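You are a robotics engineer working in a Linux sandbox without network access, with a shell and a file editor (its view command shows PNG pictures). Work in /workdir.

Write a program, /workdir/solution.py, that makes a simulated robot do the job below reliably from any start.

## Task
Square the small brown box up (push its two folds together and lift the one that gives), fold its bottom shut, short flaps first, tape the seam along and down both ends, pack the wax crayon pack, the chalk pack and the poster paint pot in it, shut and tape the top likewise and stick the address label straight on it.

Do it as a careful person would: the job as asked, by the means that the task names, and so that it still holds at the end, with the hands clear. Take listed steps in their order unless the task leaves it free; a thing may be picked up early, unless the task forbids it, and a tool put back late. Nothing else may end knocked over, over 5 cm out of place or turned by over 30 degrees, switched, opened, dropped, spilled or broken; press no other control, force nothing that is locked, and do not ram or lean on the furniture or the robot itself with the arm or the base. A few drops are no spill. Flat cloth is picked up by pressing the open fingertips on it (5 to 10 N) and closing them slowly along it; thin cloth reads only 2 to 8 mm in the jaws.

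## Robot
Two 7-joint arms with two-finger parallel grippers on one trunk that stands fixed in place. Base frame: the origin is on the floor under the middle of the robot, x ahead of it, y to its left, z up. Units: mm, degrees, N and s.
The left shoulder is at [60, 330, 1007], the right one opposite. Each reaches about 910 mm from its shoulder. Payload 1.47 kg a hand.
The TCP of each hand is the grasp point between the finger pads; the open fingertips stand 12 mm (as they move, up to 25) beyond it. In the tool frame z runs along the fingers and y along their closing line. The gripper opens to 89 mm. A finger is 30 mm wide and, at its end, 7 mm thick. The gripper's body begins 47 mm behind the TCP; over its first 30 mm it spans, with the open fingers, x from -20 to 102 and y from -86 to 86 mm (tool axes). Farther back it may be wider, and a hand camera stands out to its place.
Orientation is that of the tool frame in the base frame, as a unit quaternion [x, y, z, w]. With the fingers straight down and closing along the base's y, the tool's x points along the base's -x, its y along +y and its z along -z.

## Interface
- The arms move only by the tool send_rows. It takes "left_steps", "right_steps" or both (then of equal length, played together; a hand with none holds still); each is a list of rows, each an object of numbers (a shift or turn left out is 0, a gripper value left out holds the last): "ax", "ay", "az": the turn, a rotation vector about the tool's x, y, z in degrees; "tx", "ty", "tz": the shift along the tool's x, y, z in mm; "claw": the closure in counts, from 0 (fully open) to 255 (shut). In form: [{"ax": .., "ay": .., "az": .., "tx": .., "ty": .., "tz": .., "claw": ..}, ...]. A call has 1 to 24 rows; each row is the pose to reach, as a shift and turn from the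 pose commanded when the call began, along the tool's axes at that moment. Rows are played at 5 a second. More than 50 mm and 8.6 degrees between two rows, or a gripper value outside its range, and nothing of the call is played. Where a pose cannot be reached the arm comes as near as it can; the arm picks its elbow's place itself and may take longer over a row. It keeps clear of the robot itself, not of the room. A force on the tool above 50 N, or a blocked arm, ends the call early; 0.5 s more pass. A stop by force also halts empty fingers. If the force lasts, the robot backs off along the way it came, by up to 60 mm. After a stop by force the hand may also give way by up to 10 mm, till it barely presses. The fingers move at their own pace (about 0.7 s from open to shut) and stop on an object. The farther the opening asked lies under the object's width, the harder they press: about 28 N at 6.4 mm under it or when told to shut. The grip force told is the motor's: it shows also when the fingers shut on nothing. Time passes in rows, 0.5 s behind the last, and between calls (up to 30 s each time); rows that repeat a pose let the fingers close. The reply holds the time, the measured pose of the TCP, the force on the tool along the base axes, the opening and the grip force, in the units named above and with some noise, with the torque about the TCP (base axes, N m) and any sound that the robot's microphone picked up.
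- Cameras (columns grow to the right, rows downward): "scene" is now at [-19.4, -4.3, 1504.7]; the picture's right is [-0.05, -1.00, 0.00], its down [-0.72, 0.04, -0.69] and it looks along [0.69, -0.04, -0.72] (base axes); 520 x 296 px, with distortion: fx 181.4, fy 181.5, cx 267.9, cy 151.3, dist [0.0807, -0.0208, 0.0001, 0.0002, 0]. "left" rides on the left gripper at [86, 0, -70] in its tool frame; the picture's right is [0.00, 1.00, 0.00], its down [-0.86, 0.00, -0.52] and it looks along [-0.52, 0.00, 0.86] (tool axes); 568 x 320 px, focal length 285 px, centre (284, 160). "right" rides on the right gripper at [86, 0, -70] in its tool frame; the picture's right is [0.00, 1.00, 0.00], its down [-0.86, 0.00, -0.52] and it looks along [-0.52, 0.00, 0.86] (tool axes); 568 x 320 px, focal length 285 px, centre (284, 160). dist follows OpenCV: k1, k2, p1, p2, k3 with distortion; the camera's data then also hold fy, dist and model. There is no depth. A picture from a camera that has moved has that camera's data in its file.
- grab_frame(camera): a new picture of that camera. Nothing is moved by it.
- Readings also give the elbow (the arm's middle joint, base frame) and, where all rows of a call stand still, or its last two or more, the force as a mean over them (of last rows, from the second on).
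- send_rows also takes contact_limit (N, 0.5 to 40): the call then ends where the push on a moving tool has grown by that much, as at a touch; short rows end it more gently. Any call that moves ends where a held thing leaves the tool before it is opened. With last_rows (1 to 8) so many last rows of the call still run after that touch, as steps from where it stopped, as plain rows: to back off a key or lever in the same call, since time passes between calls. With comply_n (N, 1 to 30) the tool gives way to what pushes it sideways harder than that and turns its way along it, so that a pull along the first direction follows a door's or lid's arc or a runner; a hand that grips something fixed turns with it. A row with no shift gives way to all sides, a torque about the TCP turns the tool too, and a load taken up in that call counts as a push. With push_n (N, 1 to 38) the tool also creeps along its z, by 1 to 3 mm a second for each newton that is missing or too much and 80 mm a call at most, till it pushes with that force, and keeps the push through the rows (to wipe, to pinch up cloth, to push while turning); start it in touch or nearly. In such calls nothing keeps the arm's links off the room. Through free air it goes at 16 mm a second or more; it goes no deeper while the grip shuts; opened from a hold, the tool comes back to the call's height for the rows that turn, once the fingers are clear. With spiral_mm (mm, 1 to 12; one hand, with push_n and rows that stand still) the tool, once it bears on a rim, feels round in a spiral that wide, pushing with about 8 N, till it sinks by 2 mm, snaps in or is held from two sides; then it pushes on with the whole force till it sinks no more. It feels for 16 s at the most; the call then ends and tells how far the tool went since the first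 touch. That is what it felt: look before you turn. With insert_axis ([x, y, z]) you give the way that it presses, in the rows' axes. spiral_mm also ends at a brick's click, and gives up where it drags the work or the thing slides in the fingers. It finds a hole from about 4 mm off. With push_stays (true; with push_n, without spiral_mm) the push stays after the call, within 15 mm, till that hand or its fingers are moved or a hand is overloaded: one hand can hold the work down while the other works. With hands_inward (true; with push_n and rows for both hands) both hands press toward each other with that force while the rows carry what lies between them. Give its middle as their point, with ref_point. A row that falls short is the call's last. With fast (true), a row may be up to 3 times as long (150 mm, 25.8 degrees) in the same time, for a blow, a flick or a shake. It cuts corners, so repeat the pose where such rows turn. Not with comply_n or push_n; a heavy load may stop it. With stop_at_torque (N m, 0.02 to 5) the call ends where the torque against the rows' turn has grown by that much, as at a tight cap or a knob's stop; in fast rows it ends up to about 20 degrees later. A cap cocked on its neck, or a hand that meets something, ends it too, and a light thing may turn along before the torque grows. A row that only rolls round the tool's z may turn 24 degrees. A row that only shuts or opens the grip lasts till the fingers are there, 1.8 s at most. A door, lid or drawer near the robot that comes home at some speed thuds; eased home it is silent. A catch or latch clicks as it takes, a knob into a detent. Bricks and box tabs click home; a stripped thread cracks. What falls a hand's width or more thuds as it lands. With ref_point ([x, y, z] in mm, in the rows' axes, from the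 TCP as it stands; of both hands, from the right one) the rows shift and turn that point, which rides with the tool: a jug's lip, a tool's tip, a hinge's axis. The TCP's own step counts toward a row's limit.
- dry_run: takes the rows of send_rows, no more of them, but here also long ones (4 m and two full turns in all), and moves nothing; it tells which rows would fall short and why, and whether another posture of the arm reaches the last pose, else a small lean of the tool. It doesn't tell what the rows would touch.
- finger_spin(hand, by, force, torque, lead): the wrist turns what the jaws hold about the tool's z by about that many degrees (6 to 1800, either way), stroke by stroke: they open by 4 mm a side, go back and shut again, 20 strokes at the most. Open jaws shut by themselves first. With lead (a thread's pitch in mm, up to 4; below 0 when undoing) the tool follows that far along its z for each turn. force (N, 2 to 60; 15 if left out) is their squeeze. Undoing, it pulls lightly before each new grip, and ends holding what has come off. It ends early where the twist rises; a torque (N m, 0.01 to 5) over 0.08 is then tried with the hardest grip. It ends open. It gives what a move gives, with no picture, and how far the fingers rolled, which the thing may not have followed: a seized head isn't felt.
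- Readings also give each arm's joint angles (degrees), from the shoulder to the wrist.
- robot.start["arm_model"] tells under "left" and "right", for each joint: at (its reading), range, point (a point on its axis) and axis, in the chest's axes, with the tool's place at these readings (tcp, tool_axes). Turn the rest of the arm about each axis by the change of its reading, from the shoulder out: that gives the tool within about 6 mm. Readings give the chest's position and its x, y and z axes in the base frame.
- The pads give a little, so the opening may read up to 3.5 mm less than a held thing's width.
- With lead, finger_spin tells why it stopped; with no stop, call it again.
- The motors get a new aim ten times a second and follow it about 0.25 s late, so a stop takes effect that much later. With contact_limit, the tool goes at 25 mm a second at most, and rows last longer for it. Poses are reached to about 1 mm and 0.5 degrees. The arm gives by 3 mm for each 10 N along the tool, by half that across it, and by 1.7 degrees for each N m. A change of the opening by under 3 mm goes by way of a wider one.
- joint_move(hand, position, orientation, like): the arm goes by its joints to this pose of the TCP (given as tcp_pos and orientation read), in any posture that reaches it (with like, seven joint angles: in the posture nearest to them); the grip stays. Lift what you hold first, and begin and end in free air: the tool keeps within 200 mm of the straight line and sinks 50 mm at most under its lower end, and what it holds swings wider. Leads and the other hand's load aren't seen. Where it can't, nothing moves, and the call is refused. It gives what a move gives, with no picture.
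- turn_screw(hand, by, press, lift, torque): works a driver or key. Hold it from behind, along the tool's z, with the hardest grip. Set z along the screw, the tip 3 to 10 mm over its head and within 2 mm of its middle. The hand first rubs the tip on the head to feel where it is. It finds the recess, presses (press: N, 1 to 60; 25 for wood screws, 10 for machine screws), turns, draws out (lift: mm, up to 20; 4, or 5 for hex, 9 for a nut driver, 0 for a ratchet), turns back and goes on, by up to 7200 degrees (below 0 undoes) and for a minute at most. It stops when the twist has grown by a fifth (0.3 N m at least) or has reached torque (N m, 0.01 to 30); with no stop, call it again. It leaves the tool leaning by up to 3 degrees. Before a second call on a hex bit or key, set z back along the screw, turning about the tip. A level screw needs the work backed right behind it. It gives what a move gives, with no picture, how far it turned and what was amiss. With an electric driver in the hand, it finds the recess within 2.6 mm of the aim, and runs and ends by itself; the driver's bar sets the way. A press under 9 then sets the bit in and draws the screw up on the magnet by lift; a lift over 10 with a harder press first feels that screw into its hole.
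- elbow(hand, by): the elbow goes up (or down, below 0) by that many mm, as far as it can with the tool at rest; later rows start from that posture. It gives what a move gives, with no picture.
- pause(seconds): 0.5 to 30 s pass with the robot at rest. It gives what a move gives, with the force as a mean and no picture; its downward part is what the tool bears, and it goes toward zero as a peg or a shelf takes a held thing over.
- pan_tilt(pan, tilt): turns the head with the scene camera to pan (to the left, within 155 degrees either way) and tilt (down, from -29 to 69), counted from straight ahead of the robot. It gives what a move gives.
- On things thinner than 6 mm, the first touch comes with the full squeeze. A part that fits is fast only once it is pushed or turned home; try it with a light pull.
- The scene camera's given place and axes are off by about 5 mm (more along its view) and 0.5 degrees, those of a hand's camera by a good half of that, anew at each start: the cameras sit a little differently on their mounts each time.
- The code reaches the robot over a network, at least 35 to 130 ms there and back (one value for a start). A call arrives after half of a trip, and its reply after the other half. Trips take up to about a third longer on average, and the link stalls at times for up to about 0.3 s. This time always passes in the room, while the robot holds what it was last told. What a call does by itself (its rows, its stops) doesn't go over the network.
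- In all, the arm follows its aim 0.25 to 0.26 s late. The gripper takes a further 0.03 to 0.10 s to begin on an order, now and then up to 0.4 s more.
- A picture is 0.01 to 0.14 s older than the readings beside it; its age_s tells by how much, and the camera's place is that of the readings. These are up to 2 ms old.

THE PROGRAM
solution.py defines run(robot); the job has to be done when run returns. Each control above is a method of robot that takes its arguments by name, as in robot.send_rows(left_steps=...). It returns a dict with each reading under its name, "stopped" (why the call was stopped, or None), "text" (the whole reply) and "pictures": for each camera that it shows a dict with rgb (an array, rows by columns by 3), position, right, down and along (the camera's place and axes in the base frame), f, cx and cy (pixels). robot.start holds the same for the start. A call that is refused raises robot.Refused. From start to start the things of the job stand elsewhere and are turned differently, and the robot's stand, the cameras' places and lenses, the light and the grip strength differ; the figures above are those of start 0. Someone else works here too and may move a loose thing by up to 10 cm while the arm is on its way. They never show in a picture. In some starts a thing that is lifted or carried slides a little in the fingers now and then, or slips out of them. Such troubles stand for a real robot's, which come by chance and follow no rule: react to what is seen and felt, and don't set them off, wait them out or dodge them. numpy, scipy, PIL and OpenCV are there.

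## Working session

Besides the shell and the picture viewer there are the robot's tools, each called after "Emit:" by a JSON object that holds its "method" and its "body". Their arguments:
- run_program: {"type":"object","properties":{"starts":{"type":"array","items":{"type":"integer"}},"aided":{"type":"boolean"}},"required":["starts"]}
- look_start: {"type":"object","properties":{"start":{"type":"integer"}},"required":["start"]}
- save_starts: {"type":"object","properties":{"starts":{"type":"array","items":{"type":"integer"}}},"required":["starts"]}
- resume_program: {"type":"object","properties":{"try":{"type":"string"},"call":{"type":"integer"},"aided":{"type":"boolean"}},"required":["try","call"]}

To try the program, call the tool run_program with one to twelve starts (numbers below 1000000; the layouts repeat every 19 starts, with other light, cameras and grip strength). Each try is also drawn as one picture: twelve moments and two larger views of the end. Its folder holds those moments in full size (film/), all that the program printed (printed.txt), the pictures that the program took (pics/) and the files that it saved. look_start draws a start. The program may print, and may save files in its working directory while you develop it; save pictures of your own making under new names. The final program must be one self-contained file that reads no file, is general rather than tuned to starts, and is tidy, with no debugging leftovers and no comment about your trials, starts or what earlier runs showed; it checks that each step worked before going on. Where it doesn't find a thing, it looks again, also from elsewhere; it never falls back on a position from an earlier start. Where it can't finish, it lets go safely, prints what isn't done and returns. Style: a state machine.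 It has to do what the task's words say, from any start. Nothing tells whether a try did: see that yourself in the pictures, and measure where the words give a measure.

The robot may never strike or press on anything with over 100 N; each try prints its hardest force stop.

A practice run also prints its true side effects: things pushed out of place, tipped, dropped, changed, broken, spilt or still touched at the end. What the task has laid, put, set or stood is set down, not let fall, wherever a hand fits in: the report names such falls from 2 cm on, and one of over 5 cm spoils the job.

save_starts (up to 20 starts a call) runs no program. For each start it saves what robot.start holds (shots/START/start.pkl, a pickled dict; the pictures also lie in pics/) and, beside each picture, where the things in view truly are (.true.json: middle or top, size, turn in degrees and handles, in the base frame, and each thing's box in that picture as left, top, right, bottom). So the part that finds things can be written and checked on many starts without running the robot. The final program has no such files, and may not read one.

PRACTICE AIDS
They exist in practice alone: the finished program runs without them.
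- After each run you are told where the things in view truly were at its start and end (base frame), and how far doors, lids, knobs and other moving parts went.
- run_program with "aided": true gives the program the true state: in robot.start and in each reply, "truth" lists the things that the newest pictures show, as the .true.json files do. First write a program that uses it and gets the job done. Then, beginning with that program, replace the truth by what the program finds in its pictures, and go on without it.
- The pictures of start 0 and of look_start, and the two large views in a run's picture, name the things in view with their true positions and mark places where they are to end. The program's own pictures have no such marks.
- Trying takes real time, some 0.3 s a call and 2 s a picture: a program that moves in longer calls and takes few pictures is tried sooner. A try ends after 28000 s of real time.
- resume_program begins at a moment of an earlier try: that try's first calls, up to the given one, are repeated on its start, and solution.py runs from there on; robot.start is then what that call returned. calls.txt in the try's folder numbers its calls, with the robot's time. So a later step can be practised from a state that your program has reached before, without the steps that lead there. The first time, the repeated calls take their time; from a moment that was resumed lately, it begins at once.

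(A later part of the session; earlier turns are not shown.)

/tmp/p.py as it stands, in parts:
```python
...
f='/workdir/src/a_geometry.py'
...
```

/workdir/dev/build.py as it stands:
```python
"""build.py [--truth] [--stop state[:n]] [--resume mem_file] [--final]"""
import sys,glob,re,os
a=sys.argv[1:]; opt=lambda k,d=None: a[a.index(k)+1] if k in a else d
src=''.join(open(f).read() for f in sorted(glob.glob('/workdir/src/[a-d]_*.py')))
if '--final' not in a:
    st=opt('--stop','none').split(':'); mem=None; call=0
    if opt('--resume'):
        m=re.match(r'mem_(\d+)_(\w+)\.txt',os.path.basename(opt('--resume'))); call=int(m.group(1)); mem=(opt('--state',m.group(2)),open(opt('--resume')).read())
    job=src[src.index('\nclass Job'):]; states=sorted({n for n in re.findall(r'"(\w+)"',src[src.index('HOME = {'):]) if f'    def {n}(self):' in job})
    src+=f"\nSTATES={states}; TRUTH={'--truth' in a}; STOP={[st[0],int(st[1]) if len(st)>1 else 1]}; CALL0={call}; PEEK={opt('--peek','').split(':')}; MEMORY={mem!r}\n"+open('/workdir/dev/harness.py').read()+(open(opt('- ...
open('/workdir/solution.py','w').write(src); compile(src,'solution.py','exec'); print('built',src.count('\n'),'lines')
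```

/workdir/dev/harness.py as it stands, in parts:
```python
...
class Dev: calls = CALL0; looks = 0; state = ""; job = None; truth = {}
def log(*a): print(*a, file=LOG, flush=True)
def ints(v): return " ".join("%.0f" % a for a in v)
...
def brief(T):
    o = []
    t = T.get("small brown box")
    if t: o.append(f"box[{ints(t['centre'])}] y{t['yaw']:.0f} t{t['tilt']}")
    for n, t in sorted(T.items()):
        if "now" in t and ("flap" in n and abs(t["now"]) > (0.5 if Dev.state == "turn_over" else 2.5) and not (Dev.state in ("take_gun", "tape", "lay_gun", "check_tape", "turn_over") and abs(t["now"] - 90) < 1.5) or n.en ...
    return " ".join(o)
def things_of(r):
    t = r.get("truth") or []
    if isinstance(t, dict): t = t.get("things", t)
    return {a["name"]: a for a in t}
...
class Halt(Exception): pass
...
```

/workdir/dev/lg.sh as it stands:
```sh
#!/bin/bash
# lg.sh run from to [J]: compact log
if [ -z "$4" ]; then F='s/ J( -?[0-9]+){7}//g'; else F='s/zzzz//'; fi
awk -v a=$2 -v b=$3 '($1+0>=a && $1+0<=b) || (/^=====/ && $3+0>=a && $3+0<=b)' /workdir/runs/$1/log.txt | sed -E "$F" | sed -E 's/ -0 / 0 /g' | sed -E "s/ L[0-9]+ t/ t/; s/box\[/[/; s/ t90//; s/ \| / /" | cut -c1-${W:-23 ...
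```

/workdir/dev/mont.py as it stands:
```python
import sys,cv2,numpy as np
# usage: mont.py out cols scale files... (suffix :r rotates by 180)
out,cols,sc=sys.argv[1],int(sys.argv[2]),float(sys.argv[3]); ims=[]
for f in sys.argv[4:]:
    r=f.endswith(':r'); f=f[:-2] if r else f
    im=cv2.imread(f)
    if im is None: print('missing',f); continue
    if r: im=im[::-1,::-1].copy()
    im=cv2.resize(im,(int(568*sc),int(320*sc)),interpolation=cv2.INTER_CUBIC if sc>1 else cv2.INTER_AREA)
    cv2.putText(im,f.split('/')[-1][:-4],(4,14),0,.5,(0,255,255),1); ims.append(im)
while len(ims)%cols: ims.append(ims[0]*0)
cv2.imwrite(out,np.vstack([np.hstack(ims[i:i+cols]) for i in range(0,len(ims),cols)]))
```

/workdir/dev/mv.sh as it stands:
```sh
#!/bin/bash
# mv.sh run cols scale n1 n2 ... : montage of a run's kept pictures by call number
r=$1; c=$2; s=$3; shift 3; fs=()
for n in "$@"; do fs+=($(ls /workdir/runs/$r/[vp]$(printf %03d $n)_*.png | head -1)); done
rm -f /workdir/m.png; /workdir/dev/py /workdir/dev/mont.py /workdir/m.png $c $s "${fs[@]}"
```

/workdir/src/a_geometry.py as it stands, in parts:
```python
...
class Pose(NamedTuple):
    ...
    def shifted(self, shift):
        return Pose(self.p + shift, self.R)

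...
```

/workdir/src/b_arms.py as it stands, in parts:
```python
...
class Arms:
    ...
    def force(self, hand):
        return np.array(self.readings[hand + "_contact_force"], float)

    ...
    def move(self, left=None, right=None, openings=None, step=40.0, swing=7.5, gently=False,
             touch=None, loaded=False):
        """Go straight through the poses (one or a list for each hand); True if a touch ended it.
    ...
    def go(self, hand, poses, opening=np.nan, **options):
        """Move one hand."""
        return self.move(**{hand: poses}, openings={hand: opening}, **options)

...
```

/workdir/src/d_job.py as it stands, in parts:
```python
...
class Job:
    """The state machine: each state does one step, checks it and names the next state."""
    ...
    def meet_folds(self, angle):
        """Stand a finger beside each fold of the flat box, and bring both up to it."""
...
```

Emit:
{"method": "run_program", "body": {"starts": [23,26,20], "aided": true}}

```text
start 23: the program ran to its end; ended at 983 s after 420 calls; force stops 0; side effects: none; picture: runs/047_start23/film.png
truly, at the start (base frame, mm): small brown box middle [644.0, -276.0, 734.0], turned -59.0 degrees; wax crayon pack middle [555.0, 53.0, 741.0], turned 115.0 degrees; small brown box inside top [605.0, -299.0, 810.0], turned -59.0 degrees; chalk pack middle [743.0, 209.0, 748.0], turned -41.0 degrees; poster paint pot middle [639.0, -38.0, 758.0], turned -5.0 degrees; address label middle [685.0, 70.0, 805.0], turned -91.0 degrees; small yellow t-shirt middle [731.0, 510.0, 737.0]; small brown box left bottom flap middle [553.0, -289.0, 740.0], turned to 0.0 degrees (shut 90.0, open 0.0); small brown box front bottom flap middle [567.0, -322.0, 734.0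], turned to 0.0 degrees (shut 90.0, open 0.0); folded yellow t-shirt middle [721.0, 867.0, 761.0], turned -89.0 degrees; folded yellow t-shirt middle [720.0, 870.0, 740.0], turned -91.0 degrees; small brown box left wall middle [625.0, -246.0, 740.0], turned to 2.0 degrees (shut 90.0, open 0.0)
truly, at the end (base frame, mm): small brown box middle [660.0, -185.0, 784.0], turned -31.0 degrees; address label middle [643.0, -222.0, 837.0], turned -120.0 degrees; label feeder middle [672.0, 71.0, 767.0], turned -90.0 degrees; small brown box back top flap middle [599.0, -283.0, 835.0], turned to 90.0 degrees (shut 90.0, open 0.0); small brown box back wall middle [579.0, -316.0, 784.0], turned to 88.8 degrees (shut 90.0, open 0.0); small brown box left top flap middle [556.0, -214.0, 831.0], turned to 89.8 degrees (shut 90.0, open 0.0); small brown box right top flap middle [684.0, -287.0, 831.0], turned to 89.8 degrees (shut 90.0, open 0.0); small brown box front top flap middle [641.0, -218.0, 835.0], turned to 90.2 degrees (shut 90.0, open 0.0); small brown box left wall middle [523.0, -194.0, 784.0], turned to 91.2 degrees (shut 90.0, open 0.0); red tape gun middle [706.0, -616.0, 759.0], turned 0.0 degrees; small yellow t-shirt middle [731.0, 510.0, 737.0]
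truly, parts that move: small brown box left bottom flap turns from 90 (shut) to 0 (open) degrees: 0 at the start, 0 to 97 on the way, 89.7 at the end; small brown box front bottom flap turns from 90 (shut) to 0 (open) degrees: 0 at the start, 0 to 90.3 on the way, 90 at the end; small brown box left wall turns from 90 (shut) to 0 (open) degrees: 2 at the start, 2 to 132.8 on the way, 91.2 at the end; small brown box back bottom flap turns from 90 (shut) to 0 (open) degrees: 0 at the start, -1.9 to 90.3 on the way, 90 at the end; small brown box back wall turns from 90 (shut) to 0 (open) degrees: 178 at the start, 47.2 to 178 on the way, 88.8 at the end; small brown box back top flap turns from 90 (shut) to 0 (open) degrees: 0 at the start, -24.6 to 90.3 on the way, 90 at the end; small brown box front top flap turns from 90 (shut) to 0 (open) degrees: 0 at the start, -27.9 to 90.3 on the way, 90.2 at the end; small brown box left top flap turns from 90 (shut) to 0 (open) degrees: 0 at the start, 0 to 97.3 on the way, 89.8 at the end
@267 fetch: the right hand lost its load
END None 420

start 26: the program ran to its end; ended at 85 s after 42 calls; force stops 0; side effects: parcel right is still touched; parcel left is still touched; picture: runs/047_start26/film.png
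truly, at the start (base frame, mm): small brown box middle [664.0, -192.0, 734.0], turned -80.0 degrees; wax crayon pack middle [692.0, 10.0, 741.0], turned -84.0 degrees; small brown box inside top [620.0, -199.0, 810.0], turned -80.0 degrees; chalk pack middle [654.0, 100.0, 748.0], turned 76.0 degrees; poster paint pot middle [763.0, 204.0, 758.0], turned 111.0 degrees; address label middle [875.0, 45.0, 805.0], turned -94.0 degrees; small brown box left bottom flap middle [575.0, -172.0, 740.0], turned to 0.0 degrees (shut 90.0, open 0.0); small brown box front bottom flap middle [577.0, -207.0, 734.0], turned to 0.0 degrees (shut 90.0, open 0.0); small brown box left wall middle [658.0, -157.0, 740.0], turned to 2.0 degrees (shut 90.0, open 0.0); small brown box back bottom flap middle [603.0, -355.0, 743.0], turned to 0.0 degrees (shut 90.0, open 0.0)
truly, at the end (base frame, mm): small brown box middle [722.0, -157.0, 767.0], turned -94.0 degrees; wax crayon pack middle [692.0, 10.0, 741.0], turned -84.0 degrees; small brown box inside top [679.0, -130.0, 840.0], turned -94.0 degrees; chalk pack middle [654.0, 100.0, 748.0], turned 76.0 degrees; address label middle [875.0, 45.0, 805.0], turned -94.0 degrees; small brown box left wall middle [724.0, -121.0, 763.0], turned to 2.2 degrees (shut 90.0, open 0.0); small brown box right wall middle [710.0, -332.0, 827.0], turned to 2.2 degrees (shut 90.0, open 0.0); small brown box left bottom flap middle [639.0, -115.0, 763.0], turned to -0.1 degrees (shut 90.0, open 0.0); small brown box right bottom flap middle [625.0, -326.0, 827.0], turned to -0.0 degrees (shut 90.0, open 0.0); small brown box back wall middle [712.0, -296.0, 822.0], turned to 177.8 degrees (shut 90.0, open 0.0); small brown box front bottom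 flap middle [633.0, -151.0, 768.0], turned to 0.5 degrees (shut 90.0, open 0.0); small brown box right top flap middle [795.0, -337.0, 827.0], turned to -0.0 degrees (shut 90.0, open 0.0); small brown box left top flap middle [809.0, -127.0, 763.0], turned to 0.0 degrees (shut 90.0, open 0.0); small brown box back bottom flap middle [624.0, -290.0, 822.0], turned to 0.0 degrees (shut 90.0, open 0.0); small brown box back top flap middle [801.0, -302.0, 822.0], turned to 0.0 degrees (shut 90.0, open 0.0); label feeder middle [876.0, 45.0, 767.0], turned -94.0 degrees
truly, parts that move: small brown box left bottom flap turns from 90 (shut) to 0 (open) degrees: 0 at the start, -0.2 to 0 on the way, -0.1 at the end; small brown box front bottom flap turns from 90 (shut) to 0 (open) degrees: 0 at the start, 0 to 0.5 on the way, 0.5 at the end; small brown box left wall turns from 90 (shut) to 0 (open) degrees: 2 at the start, 2 to 2.2 on the way, 2.2 at the end; small brown box back bottom flap turns from 90 (shut) to 0 (open) degrees: 0 at the start, 0 to 0 on the way, 0 at the end; small brown box back wall turns from 90 (shut) to 0 (open) degrees: 178 at the start, 177.8 to 178 on the way, 177.8 at the end; small brown box back top flap turns from 90 (shut) to 0 (open) degrees: 0 at the start, 0 to 0 on the way, 0 at the end; small brown box front top flap turns from 90 (shut) to 0 (open) degrees: 0 at the start, 0 to 0 on the way, 0 at the end; small brown box left top flap turns from 90 (shut) to 0 (open) degrees: 0 at the start, 0 to 0 on the way, 0 at the end
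@40 square_up: stopped in row 3 (right hand): the arm was blocked
Not done: square_up
END square_up 42

start 20: the program ran to its end; ended at 544 s after 231 calls; force stops 1, the hardest at 53 N; side effects: parcel crayons is still touched; picture: runs/047_start20/film.png
truly, at the start (base frame, mm): small brown box middle [656.0, -293.0, 734.0], turned -93.0 degrees; wax crayon pack middle [592.0, -68.0, 741.0], turned 75.0 degrees; small brown box inside top [612.0, -290.0, 810.0], turned -93.0 degrees; chalk pack middle [578.0, 50.0, 748.0], turned -8.0 degrees; poster paint pot middle [554.0, 138.0, 758.0], turned -7.0 degrees; address label middle [806.0, -21.0, 805.0], turned -72.0 degrees; small brown box left bottom flap middle [574.0, -253.0, 740.0], turned to 0.0 degrees (shut 90.0, open 0.0); small brown box front bottom flap middle [568.0, -288.0, 734.0], turned to 0.0 degrees (shut 90.0, open 0.0); small brown box back bottom flap middle [560.0, -438.0, 743.0], turned to 0.0 degrees (shut 90.0, open 0.0)
truly, at the end (base frame, mm): wax crayon pack middle [608.0, -260.0, 918.0], turned -94.0 degrees; small brown box inside top [587.0, -332.0, 740.0], turned -28.0 degrees; chalk pack middle [578.0, 50.0, 748.0], turned -8.0 degrees; poster paint pot middle [554.0, 138.0, 758.0], turned -7.0 degrees; address label middle [806.0, -21.0, 805.0], turned -72.0 degrees; small brown box front top flap middle [629.0, -251.0, 870.0], turned to -22.2 degrees (shut 90.0, open 0.0); small brown box right top flap middle [686.0, -384.0, 869.0], turned to 0.0 degrees (shut 90.0, open 0.0); small brown box left top flap middle [498.0, -286.0, 868.0], turned to 17.8 degrees (shut 90.0, open 0.0); small brown box back top flap middle [549.0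, -406.0, 873.0], turned to -9.4 degrees (shut 90.0, open 0.0); small brown box right wall middle [686.0, -384.0, 784.0], turned to 89.6 degrees (shut 90.0, open 0.0); small brown box front bottom flap middle [605.0, -298.0, 734.0], turned to 90.1 degrees (shut 90.0, open 0.0); small brown box left wall middle [488.0, -280.0, 784.0], turned to 89.6 degrees (shut 90.0, open 0.0); small brown box back wall middle [552.0, -400.0, 784.0], turned to 90.4 degrees (shut 90.0, open 0.0); small brown box right bottom flap middle [652.0, -366.0, 737.0], turned to 89.8 degrees (shut 90.0, open 0.0); small brown box left bottom flap middle [522.0, -298.0, 737.0], turned to 89.8 degrees (shut 90.0, open 0.0); small brown box back bottom flap middle [569.0, -367.0, 734.0], turned to 90.0 degrees (shut 90.0, open 0.0)
truly, parts that move: small brown box left bottom flap turns from 90 (shut) to 0 (open) degrees: 0 at the start, 0 to 99.3 on the way, 89.8 at the end; small brown box front bottom flap turns from 90 (shut) to 0 (open) degrees: 0 at the start, 0 to 90.3 on the way, 90.1 at the end; small brown box back bottom flap turns from 90 (shut) to 0 (open) degrees: 0 at the start, -1.9 to 90.3 on the way, 90 at the end; small brown box back wall turns from 90 (shut) to 0 (open) degrees: 178 at the start, 48 to 178 on the way, 90.4 at the end; small brown box back top flap turns from 90 (shut) to 0 (open) degrees: 0 at the start, -25.4 to 3.9 on the way, -9.4 at the end; small brown box left wall turns from 90 (shut) to 0 (open) degrees: 2 at the start, 2 to 132 on the way, 89.6 at the end; small brown box front top flap turns from 90 (shut) to 0 (open) degrees: 0 at the start, -27.5 to 1.9 on the way, -22.2 at the end; small brown box left top flap turns from 90 (shut) to 0 (open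) degrees: 0 at the start, 0 to 36.3 on the way, 17.8 at the end
@214 fetch: stopped in row 2 (right hand): the force on the tool passed its limit at 53 N (the readings are from after the stop)
@228 pack: the wax crayon pack did not go down into the box
@229 free_hands: a hand is still full
Not done: free_hands
END free_hands 231
```

```bash
cd /workdir; grep -h SEE runs/047_start23/log.txt | cut -c1-120; echo; dev/lg.sh 047_start26 17 42; echo; grep SEE runs/047_start20/log.txt | grep -v " box " | cut -c1-120;  dev/lg.sh 047_start20 150 231 | grep -v LOOK | tail -62 | cut -c1-170
```

```text
5 SEE box sup 0.98 682 -344 732 a31.3 opened 2 err -1.4 -4.0 0.3 0.0 cpu 0.4
19 SEE mat sup 0.77 679 -315 730 a0.2   cpu 0.2
19 SEE tape gun sup 0.95 709 -627 759 a0.0  err -0.4 -0.3 0.0 cpu 0.1
19 SEE wax crayon pack sup 0.87 555 54 730 a25.9  err 0.3 1.1 0.9 cpu 0.5
19 SEE chalk pack sup 1.00 744 210 730 a50.2  err 1.3 0.7 1.2 cpu 0.5
19 SEE poster paint pot sup 0.95 639 -39 730 a0.0  err -0.1 -0.6 0.0 cpu 0.2
19 SEE address label sup 0.99 686 68 805 a-0.7  err 1.3 -1.6 0.3 cpu 0.7
22 SEE box sup 0.89 682 -340 732 a30.6 opened 3 err 0.8 0.6 -0.4 1.4 cpu 0.1
31 SEE box sup 0.97 659 -300 732 a-3.5 opened 3 err 2.3 -0.0 -0.5 1.3 cpu 0.1
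47 SEE box sup 0.84 656 -319 732 a-3.8 opened 50 err 0.6 -1.4 0.2 47.6 BIG cpu 0.1
70 SEE box sup 0.72 621 -252 732 a56.6 shear -14.6 flaps 0 -1 -2 1 err 1.5 -0.3 -0.4 0.9 cpu 2.5
79 SEE box sup 0.80 618 -251 732 a54.4 shear 0.7 flaps 97 97 0 0 err 0.7 2.7 1.4 -0.8 cpu 0.6
98 SEE box sup 0.93 617 -246 732 a57.5 shear 3.6 flaps 90 90 90 90 err 1.1 0.6 -0.5 2.4 cpu 0.5
102 SEE tape gun sup 0.97 710 -627 759 a0.2  err 0.5 0.5 0.2 cpu 0.1
104 SEE tape gun sup 0.97 711 -627 759 a0.1  err 1.3 0.1 0.1 cpu 0.1
146 SEE box sup 0.87 618 -244 732 a57.8 shear 2.4 flaps 90 90 90 87 err 0.7 -0.5 -0.2 1.3 cpu 0.7
176 SEE box sup 0.88 628 -259 732 a56.6 shear -0.2 flaps -0 16 -3 -1 err 0.6 -1.4 -0.4 0.9 cpu 0.4
186 SEE box sup 0.80 629 -262 732 a56.8 shear -0.3 flaps -0 16 -17 -9 err 0.8 -2.0 -0.2 0.8 cpu 0.3
189 SEE wax crayon pack sup 0.99 557 54 730 a25.5  err 1.7 0.8 0.5 cpu 0.0
204 SEE wax crayon pack sup 0.99 559 81 730 a-30.0  err 0.3 -0.1 0.0 cpu 0.0
220 SEE box sup 0.78 629 -262 732 a56.8 shear -0.2 flaps -0 16 -17 -9 err 0.9 -2.4 -0.2 0.9 cpu 1.8
223 SEE chalk pack sup 0.99 744 210 730 a49.1  err 0.6 0.8 0.1 cpu 0.0
238 SEE chalk pack sup 0.99 558 121 730 a-30.0  err 0.1 0.5 0.0 cpu 0.0
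254 SEE box sup 0.78 629 -262 732 a56.9 shear -0.4 flaps 0 16 -16 -9 err 0.9 -2.2 -0.1 0.7 cpu 1.5
259 SEE poster paint pot sup 1.00 659 -15 730 a0.0  err 0.9 0.5 0.0 cpu 0.0
263 SEE poster paint pot sup 0.83 658 -15 730 a0.0  err 0.4 0.3 0.0 cpu 0.0
273 SEE poster paint pot sup 0.97 626 -44 730 a0.0  err 0.5 1.5 0.0 cpu 0.1
277 SEE poster paint pot sup 0.95 626 -45 730 a0.0  err 1.1 1.3 0.0 cpu 0.0
293 SEE box sup 0.80 629 -262 732 a56.7 shear -0.2 flaps -0 16 -17 -9 err 0.7 -1.9 -0.3 0.9 cpu 0.4
300 SEE box sup 0.79 631 -262 732 a56.8 shear -0.7 flaps -3 15 -13 -10 err -1.0 -1.1 -0.2 0.4 cpu 0.4
309 SEE box sup 0.81 623 -258 732 a57.9 shear -1.0 flaps 97 97 -12 -11 err -1.0 1.0 -0.1 0.1 cpu 0.4
327 SEE box sup 0.99 624 -253 732 a58.9 shear 0.1 flaps 90 90 90 90 err 0.4 -0.3 -0.1 1.2 cpu 0.3
331 SEE tape gun sup 0.95 710 -626 759 a0.1  err 0.6 1.1 0.1 cpu 0.1
333 SEE tape gun sup 0.97 711 -627 759 a0.1  err 1.7 -0.7 0.1 cpu 0.1
374 SEE box sup 0.91 624 -254 732 a58.6 shear 0.0 flaps 90 90 85 86 err 0.6 -0.8 -0.4 1.2 cpu 0.5
381 SEE address label sup 0.54 684 71 805 a-0.9  err -0.9 1.0 0.1 cpu 0.3
383 SEE address label sup 1.00 684 71 805 a-1.0  err -1.3 0.8 0.0 cpu 0.0
394 SEE box sup 0.95 625 -254 732 a58.8 shear -0.2 flaps 90 90 85 86 err 0.4 -0.2 -0.2 1.0 cpu 0.4
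418 SEE box sup 0.98 620 -251 732 a59.2 shear -0.8 flaps 90 90 85 86 err -1.1 -0.7 0.2 0.4 cpu 0.5

17 LOOK v017_survey_l [664 -192 734] y-80 t0
18 t43 |l 588 330 1062 F 0 -1 -1 w89 [664 -192 734] y-80 t0
19 t44 |l 590 330 1060 F -1 0 0 w89 [664 -192 734] y-80 t0
19 SEE mat sup 0.77 727 -262 730 a-0.3   cpu 0.2
19 SEE tape gun sup 0.95 786 -558 759 a20.2  err 0.6 -0.5 0.2 cpu 0.6
19 SEE wax crayon pack sup 0.97 692 11 730 a5.7  err 0.2 0.6 -0.3 cpu 0.8
19 SEE chalk pack sup 0.94 654 102 730 a-13.0  err 0.1 1.6 1.0 cpu 0.7
19 SEE poster paint pot sup 1.00 763 206 730 a0.0  err 0.2 1.8 0.0 cpu 0.2
19 SEE address label sup 0.61 810 51 805 a-3.8  err -65.2 5.6 0.2 BIG cpu 0.8
===== straighten 19
20 t53 |l 635 -55 911 F 0 1 0 w89 |r 703 -474 929 F 0 0 0 w89 [664 -192 734] y-80 t0
21 LOOK v021_straighten_r [664 -192 734] y-80 t0 rw=2
22 LOOK v022_straighten_l [664 -192 734] y-80 t0 rw=2
22 SEE box sup 0.95 678 -265 732 a9.9 opened 3 err 1.0 0.9 -0.1 1.0 cpu 0.1
23 t55 |l 636 -56 784 F 0 0 0 w0 |r 704 -474 783 F -1 -1 -2 w0 [664 -192 734] y-80 t0 rw=2
24 t57 |l 635 -58 761 F 0 0 1 w0 [664 -192 734] y-80 t0 rw=2 TOUCH
25 t59 |r 704 -474 758 F -1 1 0 w0 [664 -192 734] y-80 t0 rw=2 TOUCH
26 t60 |l 637 -70 762 F 0 0 1 w0 |r 701 -462 760 F 0 0 -0 w0 [664 -191 734] y-80 t0 rw=2
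27 t63 |l 718 -58 761 F 0 5 1 w0 |r 692 -448 760 F 0 -6 0 w0 [717 -177 734] y-94 t0 rw=2
28 t64 |l 717 -51 822 F 1 1 1 w0 |r 692 -458 820 F 0 -0 0 w0 [716 -177 734] y-94 t0 rw=2
===== square_up 28
29 t66 |l 717 -54 913 F 0 0 1 w88 |r 694 -469 929 F 0 1 0 w89 [716 -177 734] y-94 t0 rw=2
30 LOOK v030_square_up_r [716 -177 734] y-94 t0 rw=2
31 LOOK v031_square_up_l [716 -177 734] y-94 t0 rw=2
31 SEE box sup 0.96 712 -251 732 a-3.5 opened 3 err -0.1 0.8 0.5 1.1 cpu 0.1
32 t69 |l 697 -42 786 F -1 0 1 w0 |r 691 -458 784 F 0 1 -1 w0 [716 -177 734] y-94 t0 rw=2
33 t71 |l 698 -44 760 F 0 0 1 w0 [716 -177 734] y-94 t0 rw=2 TOUCH
34 t73 |r 691 -459 758 F 0 -0 1 w0 [716 -177 734] y-94 t0 rw=2 TOUCH
35 t75 |l 698 -50 761 F -2 9 3 w0 |r 692 -447 758 F 0 0 1 w0 [716 -175 734] y-94 t0 rw=2
36 t76 |r 692 -435 759 F 1 -14 2 w0 |(l F 0 13 2) [719 -164 734] y-94 t0 rw=2
37 t78 |r 692 -426 759 F 0 -23 0 w0 |(l F 0 22 3) [721 -155 734] y-95 t0 rw=2
38 t80 |r 693 -422 792 F -1 -24 2 w0 |(l F 1 22 3) [722 -154 743] y-94 t5 rw=2
39 t84 |r 695 -413 871 F 0 -34 11 w0 |(l F 3 14 0) [721 -157 767] y-94 t18 rw=2
40 t85 |r 696 -412 872 F -1 -2 0 w0 [722 -157 767] y-94 t18 rw=2 STOP stopped in row 3 (right hand): the arm was blocked; the commanded pose is now the measured one
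41 LOOK v041_square_up_l [722 -157 767] y-94 t18 rw=2
42 LOOK v042_square_up_r [722 -157 767] y-94 t18 rw=2

19 SEE mat sup 0.90 680 -357 730 a-0.0   cpu 0.1
19 SEE tape gun sup 0.97 708 -677 759 a10.7  err -0.5 -0.1 -0.3 cpu 0.1
19 SEE wax crayon pack sup 0.76 593 -65 730 a-15.5  err 0.9 3.1 -0.5 cpu 0.7
19 SEE chalk pack sup 0.87 577 50 730 a81.9  err -1.5 -0.1 -0.1 cpu 0.5
19 SEE poster paint pot sup 1.00 554 139 730 a0.0  err -0.1 0.7 0.0 cpu 0.2
19 SEE address label sup 0.91 808 -20 805 a18.0  err 1.7 0.6 -0.0 cpu 0.7
93 SEE tape gun sup 0.98 708 -677 759 a10.8  err 0.1 -0.5 -0.2 cpu 0.1
95 SEE tape gun sup 0.97 709 -677 759 a10.8  err 0.4 -0.9 -0.2 cpu 0.1
107 SEE tape gun sup 0.95 689 -663 759 a10.9  err 0.3 0.2 -0.1 cpu 0.1
109 SEE tape gun sup 0.96 690 -663 759 a10.9  err 1.4 -0.4 -0.1 cpu 0.1
194 SEE wax crayon pack sup 1.00 594 -66 730 a-15.4  err 1.8 1.5 -0.4 cpu 0.0
209 SEE wax crayon pack sup 0.97 646 -108 730 a-62.8  err 1.2 -0.4 0.2 cpu 0.2
213 SEE wax crayon pack sup 1.00 646 -108 730 a-63.0  err 0.9 -0.2 0.0 cpu 0.0
220 SEE wax crayon pack sup 1.00 646 -108 730 a-62.8  err 1.1 -0.1 0.2 cpu 0.0
176 t424 |r 692 -207 954 F 0 -1 -1 w24 [670 -193 784] y-33 bt=1 lt=18 rw=90
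177 t429 |l 654 260 1011 F -1 0 0 w12 [670 -193 784] y-33 bt=1 lt=18 rw=90
178 t434 |l 590 329 1061 F 1 1 0 w12 [670 -193 784] y-33 bt=1 lt=18 rw=90
179 t435 |l 590 330 1060 F 0 0 0 w12 [670 -193 784] y-33 bt=1 lt=18 rw=90
180 t439 |r 563 -351 1048 F 0 0 0 w89 [670 -193 784] y-33 bt=1 lt=18 rw=90
181 SEE box sup 0.87 628 -258 732 a56.8 shear 0.5 flaps 0 18 -3 0 err 0.2 -0.0 -0.2 0.1 cpu 0.3
===== spread_flaps 181
182 t443 |r 616 -249 967 F 0 -1 1 w20 [670 -193 784] y-33 bb=90 fb=90 lb=90 lt=18 rw=90
183 t450 |r 616 -249 812 F 0 0 0 w20 [670 -193 784] y-33 bb=90 fb=90 lb=90 lt=18 rb=90 rw=90
184 t451 |r 616 -249 807 F -1 0 0 w54 [671 -193 784] y-33 bb=90 fb=90 lb=90 lt=18 rb=90 rw=90
185 t452 |r 616 -248 802 F 1 0 2 w66 [671 -193 784] y-33 bb=90 bt=-9 fb=90 ft=-10 lb=90 lt=18 rb=90 rw=90
186 t453 |r 616 -250 797 F 0 -0 4 w77 [671 -194 784] y-33 bb=90 bt=-19 fb=90 ft=-19 lb=90 lt=18 rb=90 rw=90
187 t455 |r 616 -250 791 F -2 0 4 w86 [671 -194 784] y-33 bb=90 bt=-25 fb=90 ft=-28 lb=90 lt=18 rb=90 rw=90
188 t456 |r 616 -249 789 F 0 1 1 w20 [671 -194 784] y-33 bb=90 bt=-9 fb=90 ft=-10 lb=90 lt=18 rb=90 rw=90
189 t458 |r 616 -250 976 F 0 -1 0 w20 [671 -194 784] y-33 bb=90 bt=-9 fb=90 ft=-10 lb=90 lt=18 rw=90
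190 t462 |r 566 -353 1048 F 1 0 0 w89 [671 -194 784] y-33 bb=90 bt=-9 ft=-10 lb=90 lt=18 rb=90 rw=90
191 SEE box sup 0.74 629 -258 732 a56.9 shear 0.4 flaps 0 17 -14 -10 err 0.4 0.0 -0.1 0.0 cpu 1.6
===== fetch 191
192 t466 |l 590 330 1060 F 0 1 0 w89 [671 -194 784] y-33 bb=90 bt=-9 ft=-10 lb=90 lt=18 rb=90 rw=90
193 t471 |l 517 -44 840 F 0 0 0 w89 [671 -194 784] y-33 bb=90 bt=-9 fb=90 ft=-10 lb=90 lt=18
194 SEE wax crayon pack sup 1.00 594 -66 730 a-15.4  err 1.8 1.5 -0.4 cpu 0.0
195 t472 |l 564 -58 794 F -1 0 0 w77 [671 -194 784] y-33 bb=90 bt=-9 fb=90 ft=-10 lb=90 lt=18
196 t475 |l 594 -66 762 F 0 -1 0 w77 [671 -194 784] y-33 bb=90 bt=-9 fb=90 ft=-10 lb=90 lt=18 rb=90
197 t476 |l 593 -66 762 F 0 0 0 w56 [671 -194 784] y-33 bb=90 bt=-9 fb=90 ft=-10 lb=90 lt=18 rb=90
198 t479 |l 548 -67 842 F 0 0 1 w56 [671 -194 784] y-33 bb=90 bt=-9 fb=90 ft=-10 lb=90 lt=18
===== pass_on 198
199 t482 |l 623 -60 863 F 0 0 -1 w56 [671 -194 784] y-33 bb=90 bt=-9 fb=90 ft=-10 lb=90 lt=18
200 t484 |l 622 -61 774 F 0 0 -1 w56 [671 -194 784] y-33 bb=90 bt=-9 fb=90 ft=-10 lb=90 lt=18 rb=90
201 t486 |l 620 -60 763 F -1 0 0 w56 [671 -194 784] y-33 bb=90 bt=-9 fb=90 ft=-10 lb=90 lt=18 rb=90 TOUCH
202 t487 |l 620 -60 762 F 0 0 0 w68 [671 -194 784] y-33 bb=90 bt=-9 fb=90 ft=-10 lb=90 lt=18 rb=90
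203 t488 |l 596 -16 811 F -1 1 -1 w68 [671 -194 784] y-33 bb=90 bt=-9 fb=90 ft=-10 lb=90 lt=18
===== fetch 203
204 t493 |l 588 329 1063 F 1 0 1 w68 [671 -194 784] y-33 bb=90 bt=-9 ft=-10 lb=90 lt=18 rb=90 rw=90
205 t494 |r 566 -353 1048 F 0 0 0 w89 [671 -194 784] y-33 bb=90 bt=-9 ft=-10 lb=90 lt=18 rb=90 rw=90
206 t500 |r 587 -201 982 F 0 1 0 w89 [671 -194 784] y-33 bb=90 bt=-9 fb=90 ft=-10 lb=90 lt=18 rw=90
207 t505 |r 608 -52 980 F 0 0 -1 w89 [671 -194 784] y-33 bb=90 bt=-9 fb=90 ft=-10 lb=90 lt=18
208 t508 |r 609 -39 873 F 1 0 0 w89 [671 -194 784] y-33 bb=90 bt=-9 fb=90 ft=-10 lb=90 lt=18
209 SEE wax crayon pack sup 0.97 646 -108 730 a-62.8  err 1.2 -0.4 0.2 cpu 0.2
210 t510 |l 590 329 1060 F 0 0 0 w68 [671 -194 784] y-33 bb=90 bt=-9 fb=90 ft=-10 lb=90 lt=18 rb=90
211 t510 |r 609 -39 874 F 0 1 0 w89 [671 -194 784] y-33 bb=90 bt=-9 fb=90 ft=-10 lb=90 lt=18 rb=90
212 t514 |r 636 -84 880 F 1 2 10 w89 [671 -194 785] y-33 bb=90 bt=-9 fb=90 ft=-11 lb=90 lt=18 rb=90
213 SEE wax crayon pack sup 1.00 646 -108 730 a-63.0  err 0.9 -0.2 0.0 cpu 0.0
214 t515 |r 652 -71 899 F 0 0 6 w82 [622 -264 784] y-28 bb=90 bt=-9 fb=90 ft=-21 lb=90 lt=18 rb=90 STOP stopped in row 2 (right hand): the force on the tool passed its li
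===== free_hands 214
215 t516 |l 591 329 1060 F 0 1 -1 w20 [622 -264 784] y-28 bb=90 bt=-9 fb=90 ft=-21 lb=90 lt=18 rb=90
216 t518 |r 645 -72 877 F 0 0 0 w20 [622 -264 784] y-28 bb=90 bt=-9 fb=90 ft=-21 lb=90 lt=18 rb=90
===== fetch 216
217 t519 |l 589 330 1060 F -1 0 -1 w20 [622 -264 784] y-28 bb=90 bt=-9 fb=90 ft=-21 lb=90 lt=18 rb=90
218 t520 |r 646 -72 877 F 1 0 -1 w89 [622 -264 784] y-28 bb=90 bt=-9 fb=90 ft=-21 lb=90 lt=18 rb=90
219 t523 |r 635 -87 872 F 0 0 0 w89 [622 -264 784] y-28 bb=90 bt=-9 fb=90 ft=-21 lb=90 lt=18 rb=90
220 SEE wax crayon pack sup 1.00 646 -108 730 a-62.8  err 1.1 -0.1 0.2 cpu 0.0
221 t525 |r 635 -87 808 F 0 0 0 w77 [622 -264 784] y-28 bb=90 bt=-9 fb=90 ft=-21 lb=90 lt=18 rb=90
222 t527 |r 635 -84 764 F 0 0 1 w77 [622 -264 784] y-28 bb=90 bt=-9 fb=90 ft=-21 lb=90 lt=18 rb=90
223 t529 |r 636 -84 764 F 0 -1 1 w55 [622 -264 784] y-28 bb=90 bt=-9 fb=90 ft=-21 lb=90 lt=18 rb=90
224 t531 |r 634 -41 841 F 0 1 0 w55 [622 -264 784] y-28 bb=90 fb=90 ft=-21 lb=90 lt=18 rb=90
===== pack 224
225 t537 |r 633 -175 987 F -1 0 -1 w55 [622 -264 784] y-28 bb=90 bt=-9 fb=90 ft=-21 lb=90 lt=18 rb=90
226 t539 |r 633 -261 989 F 1 0 -1 w55 [622 -264 784] y-28 bb=90 bt=-9 fb=90 ft=-21 lb=90 lt=18 rb=90
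227 t540 |r 634 -261 967 F 0 0 -1 w55 [622 -264 784] y-28 bb=90 bt=-9 fb=90 ft=-21 lb=90 lt=18 rb=90
228 t542 |r 634 -261 940 F 0 0 0 w55 [622 -264 784] y-28 bb=90 bt=-9 fb=90 ft=-22 lb=90 lt=18 rb=90 TOUCH
===== free_hands 228
229 t543 |l 589 330 1060 F 1 -1 0 w20 [622 -264 784] y-28 bb=90 bt=-9 fb=90 ft=-22 lb=90 lt=18 rb=90
```

```bash
cd /workdir; for r in 047_start23 047_start20 046_start5 046_start4 045_start0 043_start1 043_start9; do n=$(grep "===== square_up" runs/$r/log.txt | head -1 | awk '{print $3}'); echo "== $r"; dev/lg.sh $r $((n+5)) $((n+12)) | grep -v "LOOK\|=====" | cut -c1-150; done; grep -n "square\|gives" -i runs/0[0-3]*/printed.txt | head
```

```text
== 047_start23
33 t75 |l 686 -94 760 F -1 2 1 w0 [662 -225 734] y-93 t0 rw=2 TOUCH
34 t76 |r 637 -507 758 F -2 1 0 w0 [662 -225 734] y-93 t0 rw=2 TOUCH
35 t78 |l 684 -106 761 F 0 2 2 w0 |r 638 -496 760 F 0 -3 0 w0 [662 -225 734] y-93 t0 rw=2
36 t79 |r 637 -482 760 F -2 -16 -1 w0 |(l F 2 14 2) [666 -212 734] y-94 t0 rw=2
37 t80 |r 637 -475 760 F -3 -22 1 w0 |(l F 2 18 5) [668 -205 734] y-95 t0 rw=2
38 t83 |r 639 -471 793 F -3 -20 3 w0 |(l F 2 20 5) [668 -205 734] y-95 t0 rw=15
39 t86 |r 643 -436 868 F -1 -10 7 w0 |(l F 2 13 2) [667 -214 734] y-94 t0 rw=49
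40 t89 |r 646 -372 897 F 0 -6 0 w0 |(l F -1 6 2) [659 -275 737] y-93 t1 rw=100
== 047_start20
24 t58 |l 658 -161 761 F 0 1 1 w0 [656 -293 734] y-93 t0 rw=2 TOUCH
25 t60 |r 634 -575 758 F 0 1 0 w0 [656 -293 734] y-93 t0 rw=2 TOUCH
26 t62 |l 657 -172 761 F 0 1 0 w0 |r 635 -563 760 F 0 -2 2 w0 [656 -292 734] y-93 t0 rw=2
27 t63 |r 632 -550 761 F -1 -15 0 w0 |(l F 0 15 3) [659 -280 734] y-94 t0 rw=2
28 t64 |r 632 -543 762 F -2 -24 1 w0 |(l F 0 21 5) [662 -273 734] y-95 t0 rw=2
29 t67 |r 633 -538 795 F -1 -22 4 w0 |(l F 1 22 5) [662 -273 734] y-95 t0 rw=15
30 t70 |r 638 -503 868 F -1 -10 7 w0 |(l F 3 15 3) [661 -280 734] y-94 t0 rw=48
31 t72 |r 641 -437 897 F 0 -4 0 w0 |(l F -2 6 1) [653 -343 734] y-93 t0 rw=102
== 046_start5
34 t66 |l 659 -41 759 F -1 3 0 w0 [663 -174 734] y-91 t0 rw=2 TOUCH
35 t68 |r 650 -458 758 F 0 0 0 w0 [663 -174 734] y-91 t0 rw=2 TOUCH
36 t70 |l 659 -54 761 F -1 -2 3 w0 |r 650 -458 760 F -1 0 -0 w0 [663 -175 734] y-91 t0 rw=2
37 t71 |r 649 -444 758 F 0 -0 0 w0 [664 -171 734] y-91 t0 rw=2 TOUCH
38 t72 |r 649 -431 759 F 0 -14 1 w0 |(l F 0 13 2) [666 -160 734] y-92 t0 rw=2
39 t74 |r 648 -421 760 F -1 -23 0 w0 |(l F 2 22 3) [668 -150 734] y-92 t0 rw=2
40 t77 |r 649 -416 792 F -2 -22 4 w0 |(l F 0 23 3) [669 -149 734] y-92 t0 rw=15
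41 t80 |r 652 -386 867 F -1 -10 6 w0 |(l F 0 11 2) [667 -162 734] y-91 t0 rw=48
== 046_start4
36 t64 |l 621 -126 783 F 1 0 -1 w0 |r 661 -545 782 F 0 -0 -1 w0 [662 -258 734] y-84 t0 rw=2
37 t66 |l 621 -126 761 F 0 0 -0 w0 [662 -258 734] y-84 t0 rw=2 TOUCH
38 t68 |r 662 -545 756 F 0 -0 0 w0 [662 -258 734] y-84 t0 rw=2 TOUCH
39 t69 |l 622 -137 762 F 0 0 1 w0 |r 662 -544 758 F 0 0 0 w0 [662 -258 734] y-84 t0 rw=2
40 t70 |r 660 -531 759 F 0 0 2 w0 [663 -254 734] y-84 t0 rw=2 TOUCH
41 t72 |r 655 -517 759 F 1 -14 0 w0 |(l F -2 11 4) [664 -243 734] y-86 t0 rw=2
== 045_start0
24 t49 |l 695 -57 761 F -1 0 -0 w0 [693 -188 734] y-94 t0 rw=2 TOUCH
25 t51 |r 649 -468 758 F 1 -1 1 w0 [693 -188 734] y-94 t0 rw=2 TOUCH
26 t52 |l 694 -69 761 F 0 0 1 w0 |r 648 -468 760 F 0 -0 0 w0 [693 -191 734] y-94 t0 rw=2
27 t54 |r 649 -458 760 F 1 0 -1 w0 [694 -188 734] y-94 t0 rw=2 TOUCH
28 t55 |r 648 -446 760 F 0 -12 1 w0 |(l F 1 11 3) [697 -178 734] y-95 t0 rw=2
29 t57 |r 647 -434 760 F -3 -23 0 w0 |(l F 3 21 4) [699 -166 734] y-96 t0 rw=2
30 t60 |r 648 -429 794 F -2 -21 3 w0 |(l F 2 22 5) [700 -166 734] y-96 t0 rw=15
31 t63 |r 652 -400 866 F 0 -8 6 w0 |(l F 2 11 2) [697 -178 734] y-95 t0 rw=48
== 043_start1
22 t48 |l 657 -161 761 F 0 0 0 w0 [656 -293 734] y-93 t0 rw=2 TOUCH
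23 t50 |r 634 -576 758 F 0 -1 0 w0 [656 -293 734] y-93 t0 rw=2 TOUCH
24 t52 |l 657 -172 761 F 0 -0 0 w0 |r 634 -576 760 F 0 1 -1 w0 [656 -294 734] y-93 t0 rw=2
25 t53 |r 633 -563 759 F 0 -1 0 w0 [657 -291 734] y-93 t0 rw=2 TOUCH
26 t55 |r 631 -550 761 F -1 -15 0 w0 |(l F 1 13 3) [661 -280 734] y-94 t0 rw=2
27 t56 |r 631 -543 762 F -1 -21 0 w0 |(l F 0 20 5) [663 -273 734] y-95 t0 rw=3
28 t59 |r 632 -537 794 F -1 -19 3 w0 |(l F 1 22 4) [663 -272 734] y-95 t0 rw=16
29 t62 |r 636 -503 866 F -2 -9 6 w0 |(l F 3 12 2) [661 -281 734] y-94 t0 rw=48
== 043_start9
22 t48 |l 666 -165 761 F 0 0 0 w0 [643 -295 734] y-103 t0 rw=2 TOUCH
23 t50 |r 571 -569 758 F 0 0 0 w0 [643 -295 734] y-103 t0 rw=2 TOUCH
24 t50 |l 664 -176 761 F 0 -0 0 w0 |r 571 -570 759 F -1 -1 0 w0 [643 -297 734] y-103 t0 rw=2
25 t52 |r 574 -557 760 F 0 -1 0 w0 [644 -293 734] y-103 t0 rw=2 TOUCH
26 t53 |r 576 -543 760 F -3 -13 0 w0 |(l F 3 12 1) [649 -280 734] y-104 t0 rw=2
27 t55 |r 577 -531 761 F -6 -25 1 w0 |(l F 5 21 4) [653 -270 734] y-105 t0 rw=2
28 t58 |r 580 -526 794 F -7 -20 4 w0 |(l F 5 24 4) [654 -270 734] y-105 t0 rw=15
29 t61 |r 588 -498 867 F -2 -8 6 w0 |(l F 3 12 1) [650 -282 734] y-104 t0 rw=48
runs/037_start1/printed.txt:1:FAIL square_up call 29 [578] Trouble('stopped in row 9 (right hand): the force on the tool passed its limit at 52 N (the readings are from after the stop)')
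runs/037_start4/printed.txt:1:FAIL square_up call 34 [586] Trouble('the box stayed flat')
runs/037_start9/printed.txt:1:FAIL square_up call 33 [586] Trouble('the box stayed flat')
```

```bash
cd /workdir; dev/lg.sh 046_start4 41 47 | cut -c1-170; cat > dev/x1.py <<'E'

def square_up(self):
    arms = self.arms; Dev.state = "square_up"
    def st():
        T = things_of(arms.readings); return brief(T), "%.1f" % T.get("small brown box right wall", {"now": -1})["now"], T["small brown box"]["centre"][2]
    left, right = self.meet_folds(self.tube.angle); tube = self.tube
    for up in (0, 2.5):
        arms.move(left=left.shifted(up * Z + 3 * Z - 6 * tube.right), right=right.shifted(6 * tube.right))
        arms.move(left=left.shifted(up * Z + 3 * Z + 20 * tube.right), right=right.shifted(26 * tube.right), step=8)
        arms.move(left=left.shifted(up * Z + 20 * tube.right), step=8)
        for sq in (14, 26, 36, 46, 56):
            base = right.shifted((20 - sq) * tube.right)
            arms.go("right", base, step=6, loaded=True); a = st(); f = arms.force("right"), arms.force("left")
            arms.go("right", base.shifted(14 * Z), step=3, loaded=True)
            log("EXP up", up, "sq", sq, "F", ints(f[0]), "/", ints(f[1]), a[1], "->", ints(arms.force("right")), "/", ints(arms.force("left")), *st())
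            arms.go("right", base, step=3, loaded=True)
    raise Halt()
Job.square_up = square_up
E
dev/py dev/build.py --resume runs/047_start26/mem_028_square_up.txt --extra dev/x1.py
```

```text
41 t72 |r 655 -517 759 F 1 -14 0 w0 |(l F -2 11 4) [664 -243 734] y-86 t0 rw=2
42 t73 |r 651 -508 760 F 1 -24 1 w0 |(l F -3 21 6) [666 -235 734] y-87 t0 rw=2
43 t76 |r 652 -504 793 F 2 -24 2 w0 |(l F -2 23 7) [667 -233 744] y-87 t5 rw=2
44 t79 |r 652 -489 869 F 2 -27 8 w0 |(l F -1 21 6) [667 -230 766] y-86 t17 rw=2
45 LOOK v045_square_up_l [667 -230 766] y-86 t17 rw=2
46 LOOK v046_square_up_r [667 -230 766] y-86 t17 rw=2
built 1588 lines
```

Emit:
{"method": "resume_program", "body": {"try": "047_start26", "call": 28, "aided": true}}

```text
start 26: the program ran to its end; ended at 79 s after 10 calls; force stops 1, the hardest at 52 N; side effects: none; picture: runs/048_start26/film.png
truly, at the start (base frame, mm): small brown box middle [664.0, -192.0, 734.0], turned -80.0 degrees; wax crayon pack middle [692.0, 10.0, 741.0], turned -84.0 degrees; small brown box inside top [620.0, -199.0, 810.0], turned -80.0 degrees; chalk pack middle [654.0, 100.0, 748.0], turned 76.0 degrees; poster paint pot middle [763.0, 204.0, 758.0], turned 111.0 degrees; address label middle [875.0, 45.0, 805.0], turned -94.0 degrees; small brown box left bottom flap middle [575.0, -172.0, 740.0], turned to 0.0 degrees (shut 90.0, open 0.0); small brown box front bottom flap middle [577.0, -207.0, 734.0], turned to 0.0 degrees (shut 90.0, open 0.0); small brown box left wall middle [658.0, -157.0, 740.0], turned to 2.0 degrees (shut 90.0, open 0.0); small brown box back bottom flap middle [603.0, -355.0, 743.0], turned to 0.0 degrees (shut 90.0, open 0.0)
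truly, at the end (base frame, mm): small brown box middle [715.0, -178.0, 734.0], turned -93.0 degrees; wax crayon pack middle [692.0, 10.0, 741.0], turned -84.0 degrees; small brown box inside top [670.0, -176.0, 810.0], turned -93.0 degrees; chalk pack middle [654.0, 100.0, 748.0], turned 76.0 degrees; address label middle [875.0, 45.0, 805.0], turned -94.0 degrees; small brown box left wall middle [716.0, -143.0, 740.0], turned to 2.0 degrees (shut 90.0, open 0.0); small brown box right wall middle [706.0, -363.0, 736.0], turned to 2.0 degrees (shut 90.0, open 0.0); small brown box left bottom flap middle [631.0, -139.0, 740.0], turned to 0.0 degrees (shut 90.0, open 0.0); red tape gun middle [779.0, -549.0, 759.0], turned 20.0 degrees; small brown box right bottom flap middle [621.0, -359.0, 736.0], turned to -0.0 degrees (shut 90.0, open 0.0); small brown box left top flap middle [801.0, -147.0, 740.0], turned to 0.0 degrees (shut 90.0, open 0.0); small brown box back wall middle [708.0, -328.0, 743.0], turned to 178.0 degrees (shut 90.0, open 0.0); small brown box right top flap middle [791.0, -367.0, 736.0], turned to -0.0 degrees (shut 90.0, open 0.0); small brown box front bottom flap middle [626.0, -174.0, 734.0], turned to 0.0 degrees (shut 90.0, open 0.0); small brown box back bottom flap middle [619.0, -324.0, 743.0], turned to 0.0 degrees (shut 90.0, open 0.0); small brown box front top flap middle [803.0, -182.0, 734.0], turned to 0.0 degrees (shut 90.0, open 0.0)
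truly, parts that move: small brown box left bottom flap turns from 90 (shut) to 0 (open) degrees: 0 at the start, 0 to 0 on the way, 0 at the end; small brown box front bottom flap turns from 90 (shut) to 0 (open) degrees: 0 at the start, 0 to 0 on the way, 0 at the end; small brown box left wall turns from 90 (shut) to 0 (open) degrees: 2 at the start, 2 to 2 on the way, 2 at the end; small brown box back bottom flap turns from 90 (shut) to 0 (open) degrees: 0 at the start, 0 to 0 on the way, 0 at the end; small brown box back wall turns from 90 (shut) to 0 (open) degrees: 178 at the start, 178 to 178 on the way, 178 at the end; small brown box back top flap turns from 90 (shut) to 0 (open) degrees: 0 at the start, 0 to 0 on the way, 0 at the end; small brown box front top flap turns from 90 (shut) to 0 (open) degrees: 0 at the start, 0 to 0 on the way, 0 at the end; small brown box left top flap turns from 90 (shut) to 0 (open) degrees: 0 at the start, 0 to 0 on the way, 0 at the end
square_up: stopped in row 2 (left hand): the force on the tool passed its limit at 52 N (the readings are from after the stop)
Not done: square_up
END square_up 38
```

```bash
cd /workdir; grep EXP $(ls -d runs/* | tail -1)/log.txt
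```

```text
(no output)
```

```bash
cd /workdir; dev/lg.sh 048_start26 28 40 | cut -c1-200; dev/mv.sh 048_start26 2 1.3 31 39
```

```text
29 t67 |l 718 -55 913 F 0 0 1 w88 |r 695 -469 930 F -1 0 -1 w88 [715 -177 734] y-93 t0
30 LOOK v030_square_up_r [715 -177 734] y-93 t0 rw=2
31 LOOK v031_square_up_l [715 -177 734] y-93 t0 rw=2
31 SEE box sup 0.95 712 -251 732 a-3.3 opened 3 err 2.1 0.7 -0.3 0.8 cpu 0.1
32 t70 |l 696 -43 785 F 0 1 1 w0 |r 693 -458 783 F 0 0 0 w0 [715 -177 734] y-93 t0 rw=2
33 t72 |l 697 -44 760 F 0 0 1 w0 [715 -177 734] y-93 t0 rw=2 TOUCH
34 t74 |r 692 -459 758 F -2 0 0 w0 [715 -177 734] y-93 t0 rw=2 TOUCH
35 t76 |l 698 -47 760 F -5 11 5 w0 |r 693 -447 758 F 0 -0 0 w0 [716 -175 734] y-93 t0 rw=2
36 t77 |l 698 -47 760 F -2 13 1 w0 |r 693 -451 760 F 0 1 0 w0 [716 -175 734] y-93 t0 rw=2
37 t78 |l 698 -48 760 F -17 44 8 w0 |r 691 -473 761 F 1 0 0 w0 [716 -175 734] y-93 t0 rw=2
38 t79 |l 701 -46 760 F 0 2 2 w0 [715 -178 734] y-93 t0 rw=2 STOP stopped in row 2 (left hand): the force on the tool passed its limit at 52 N (the readings are from after the stop); thels: cannot access '/workdir/runs/048_start26/[vp]039_*.png': No such file or directory
```

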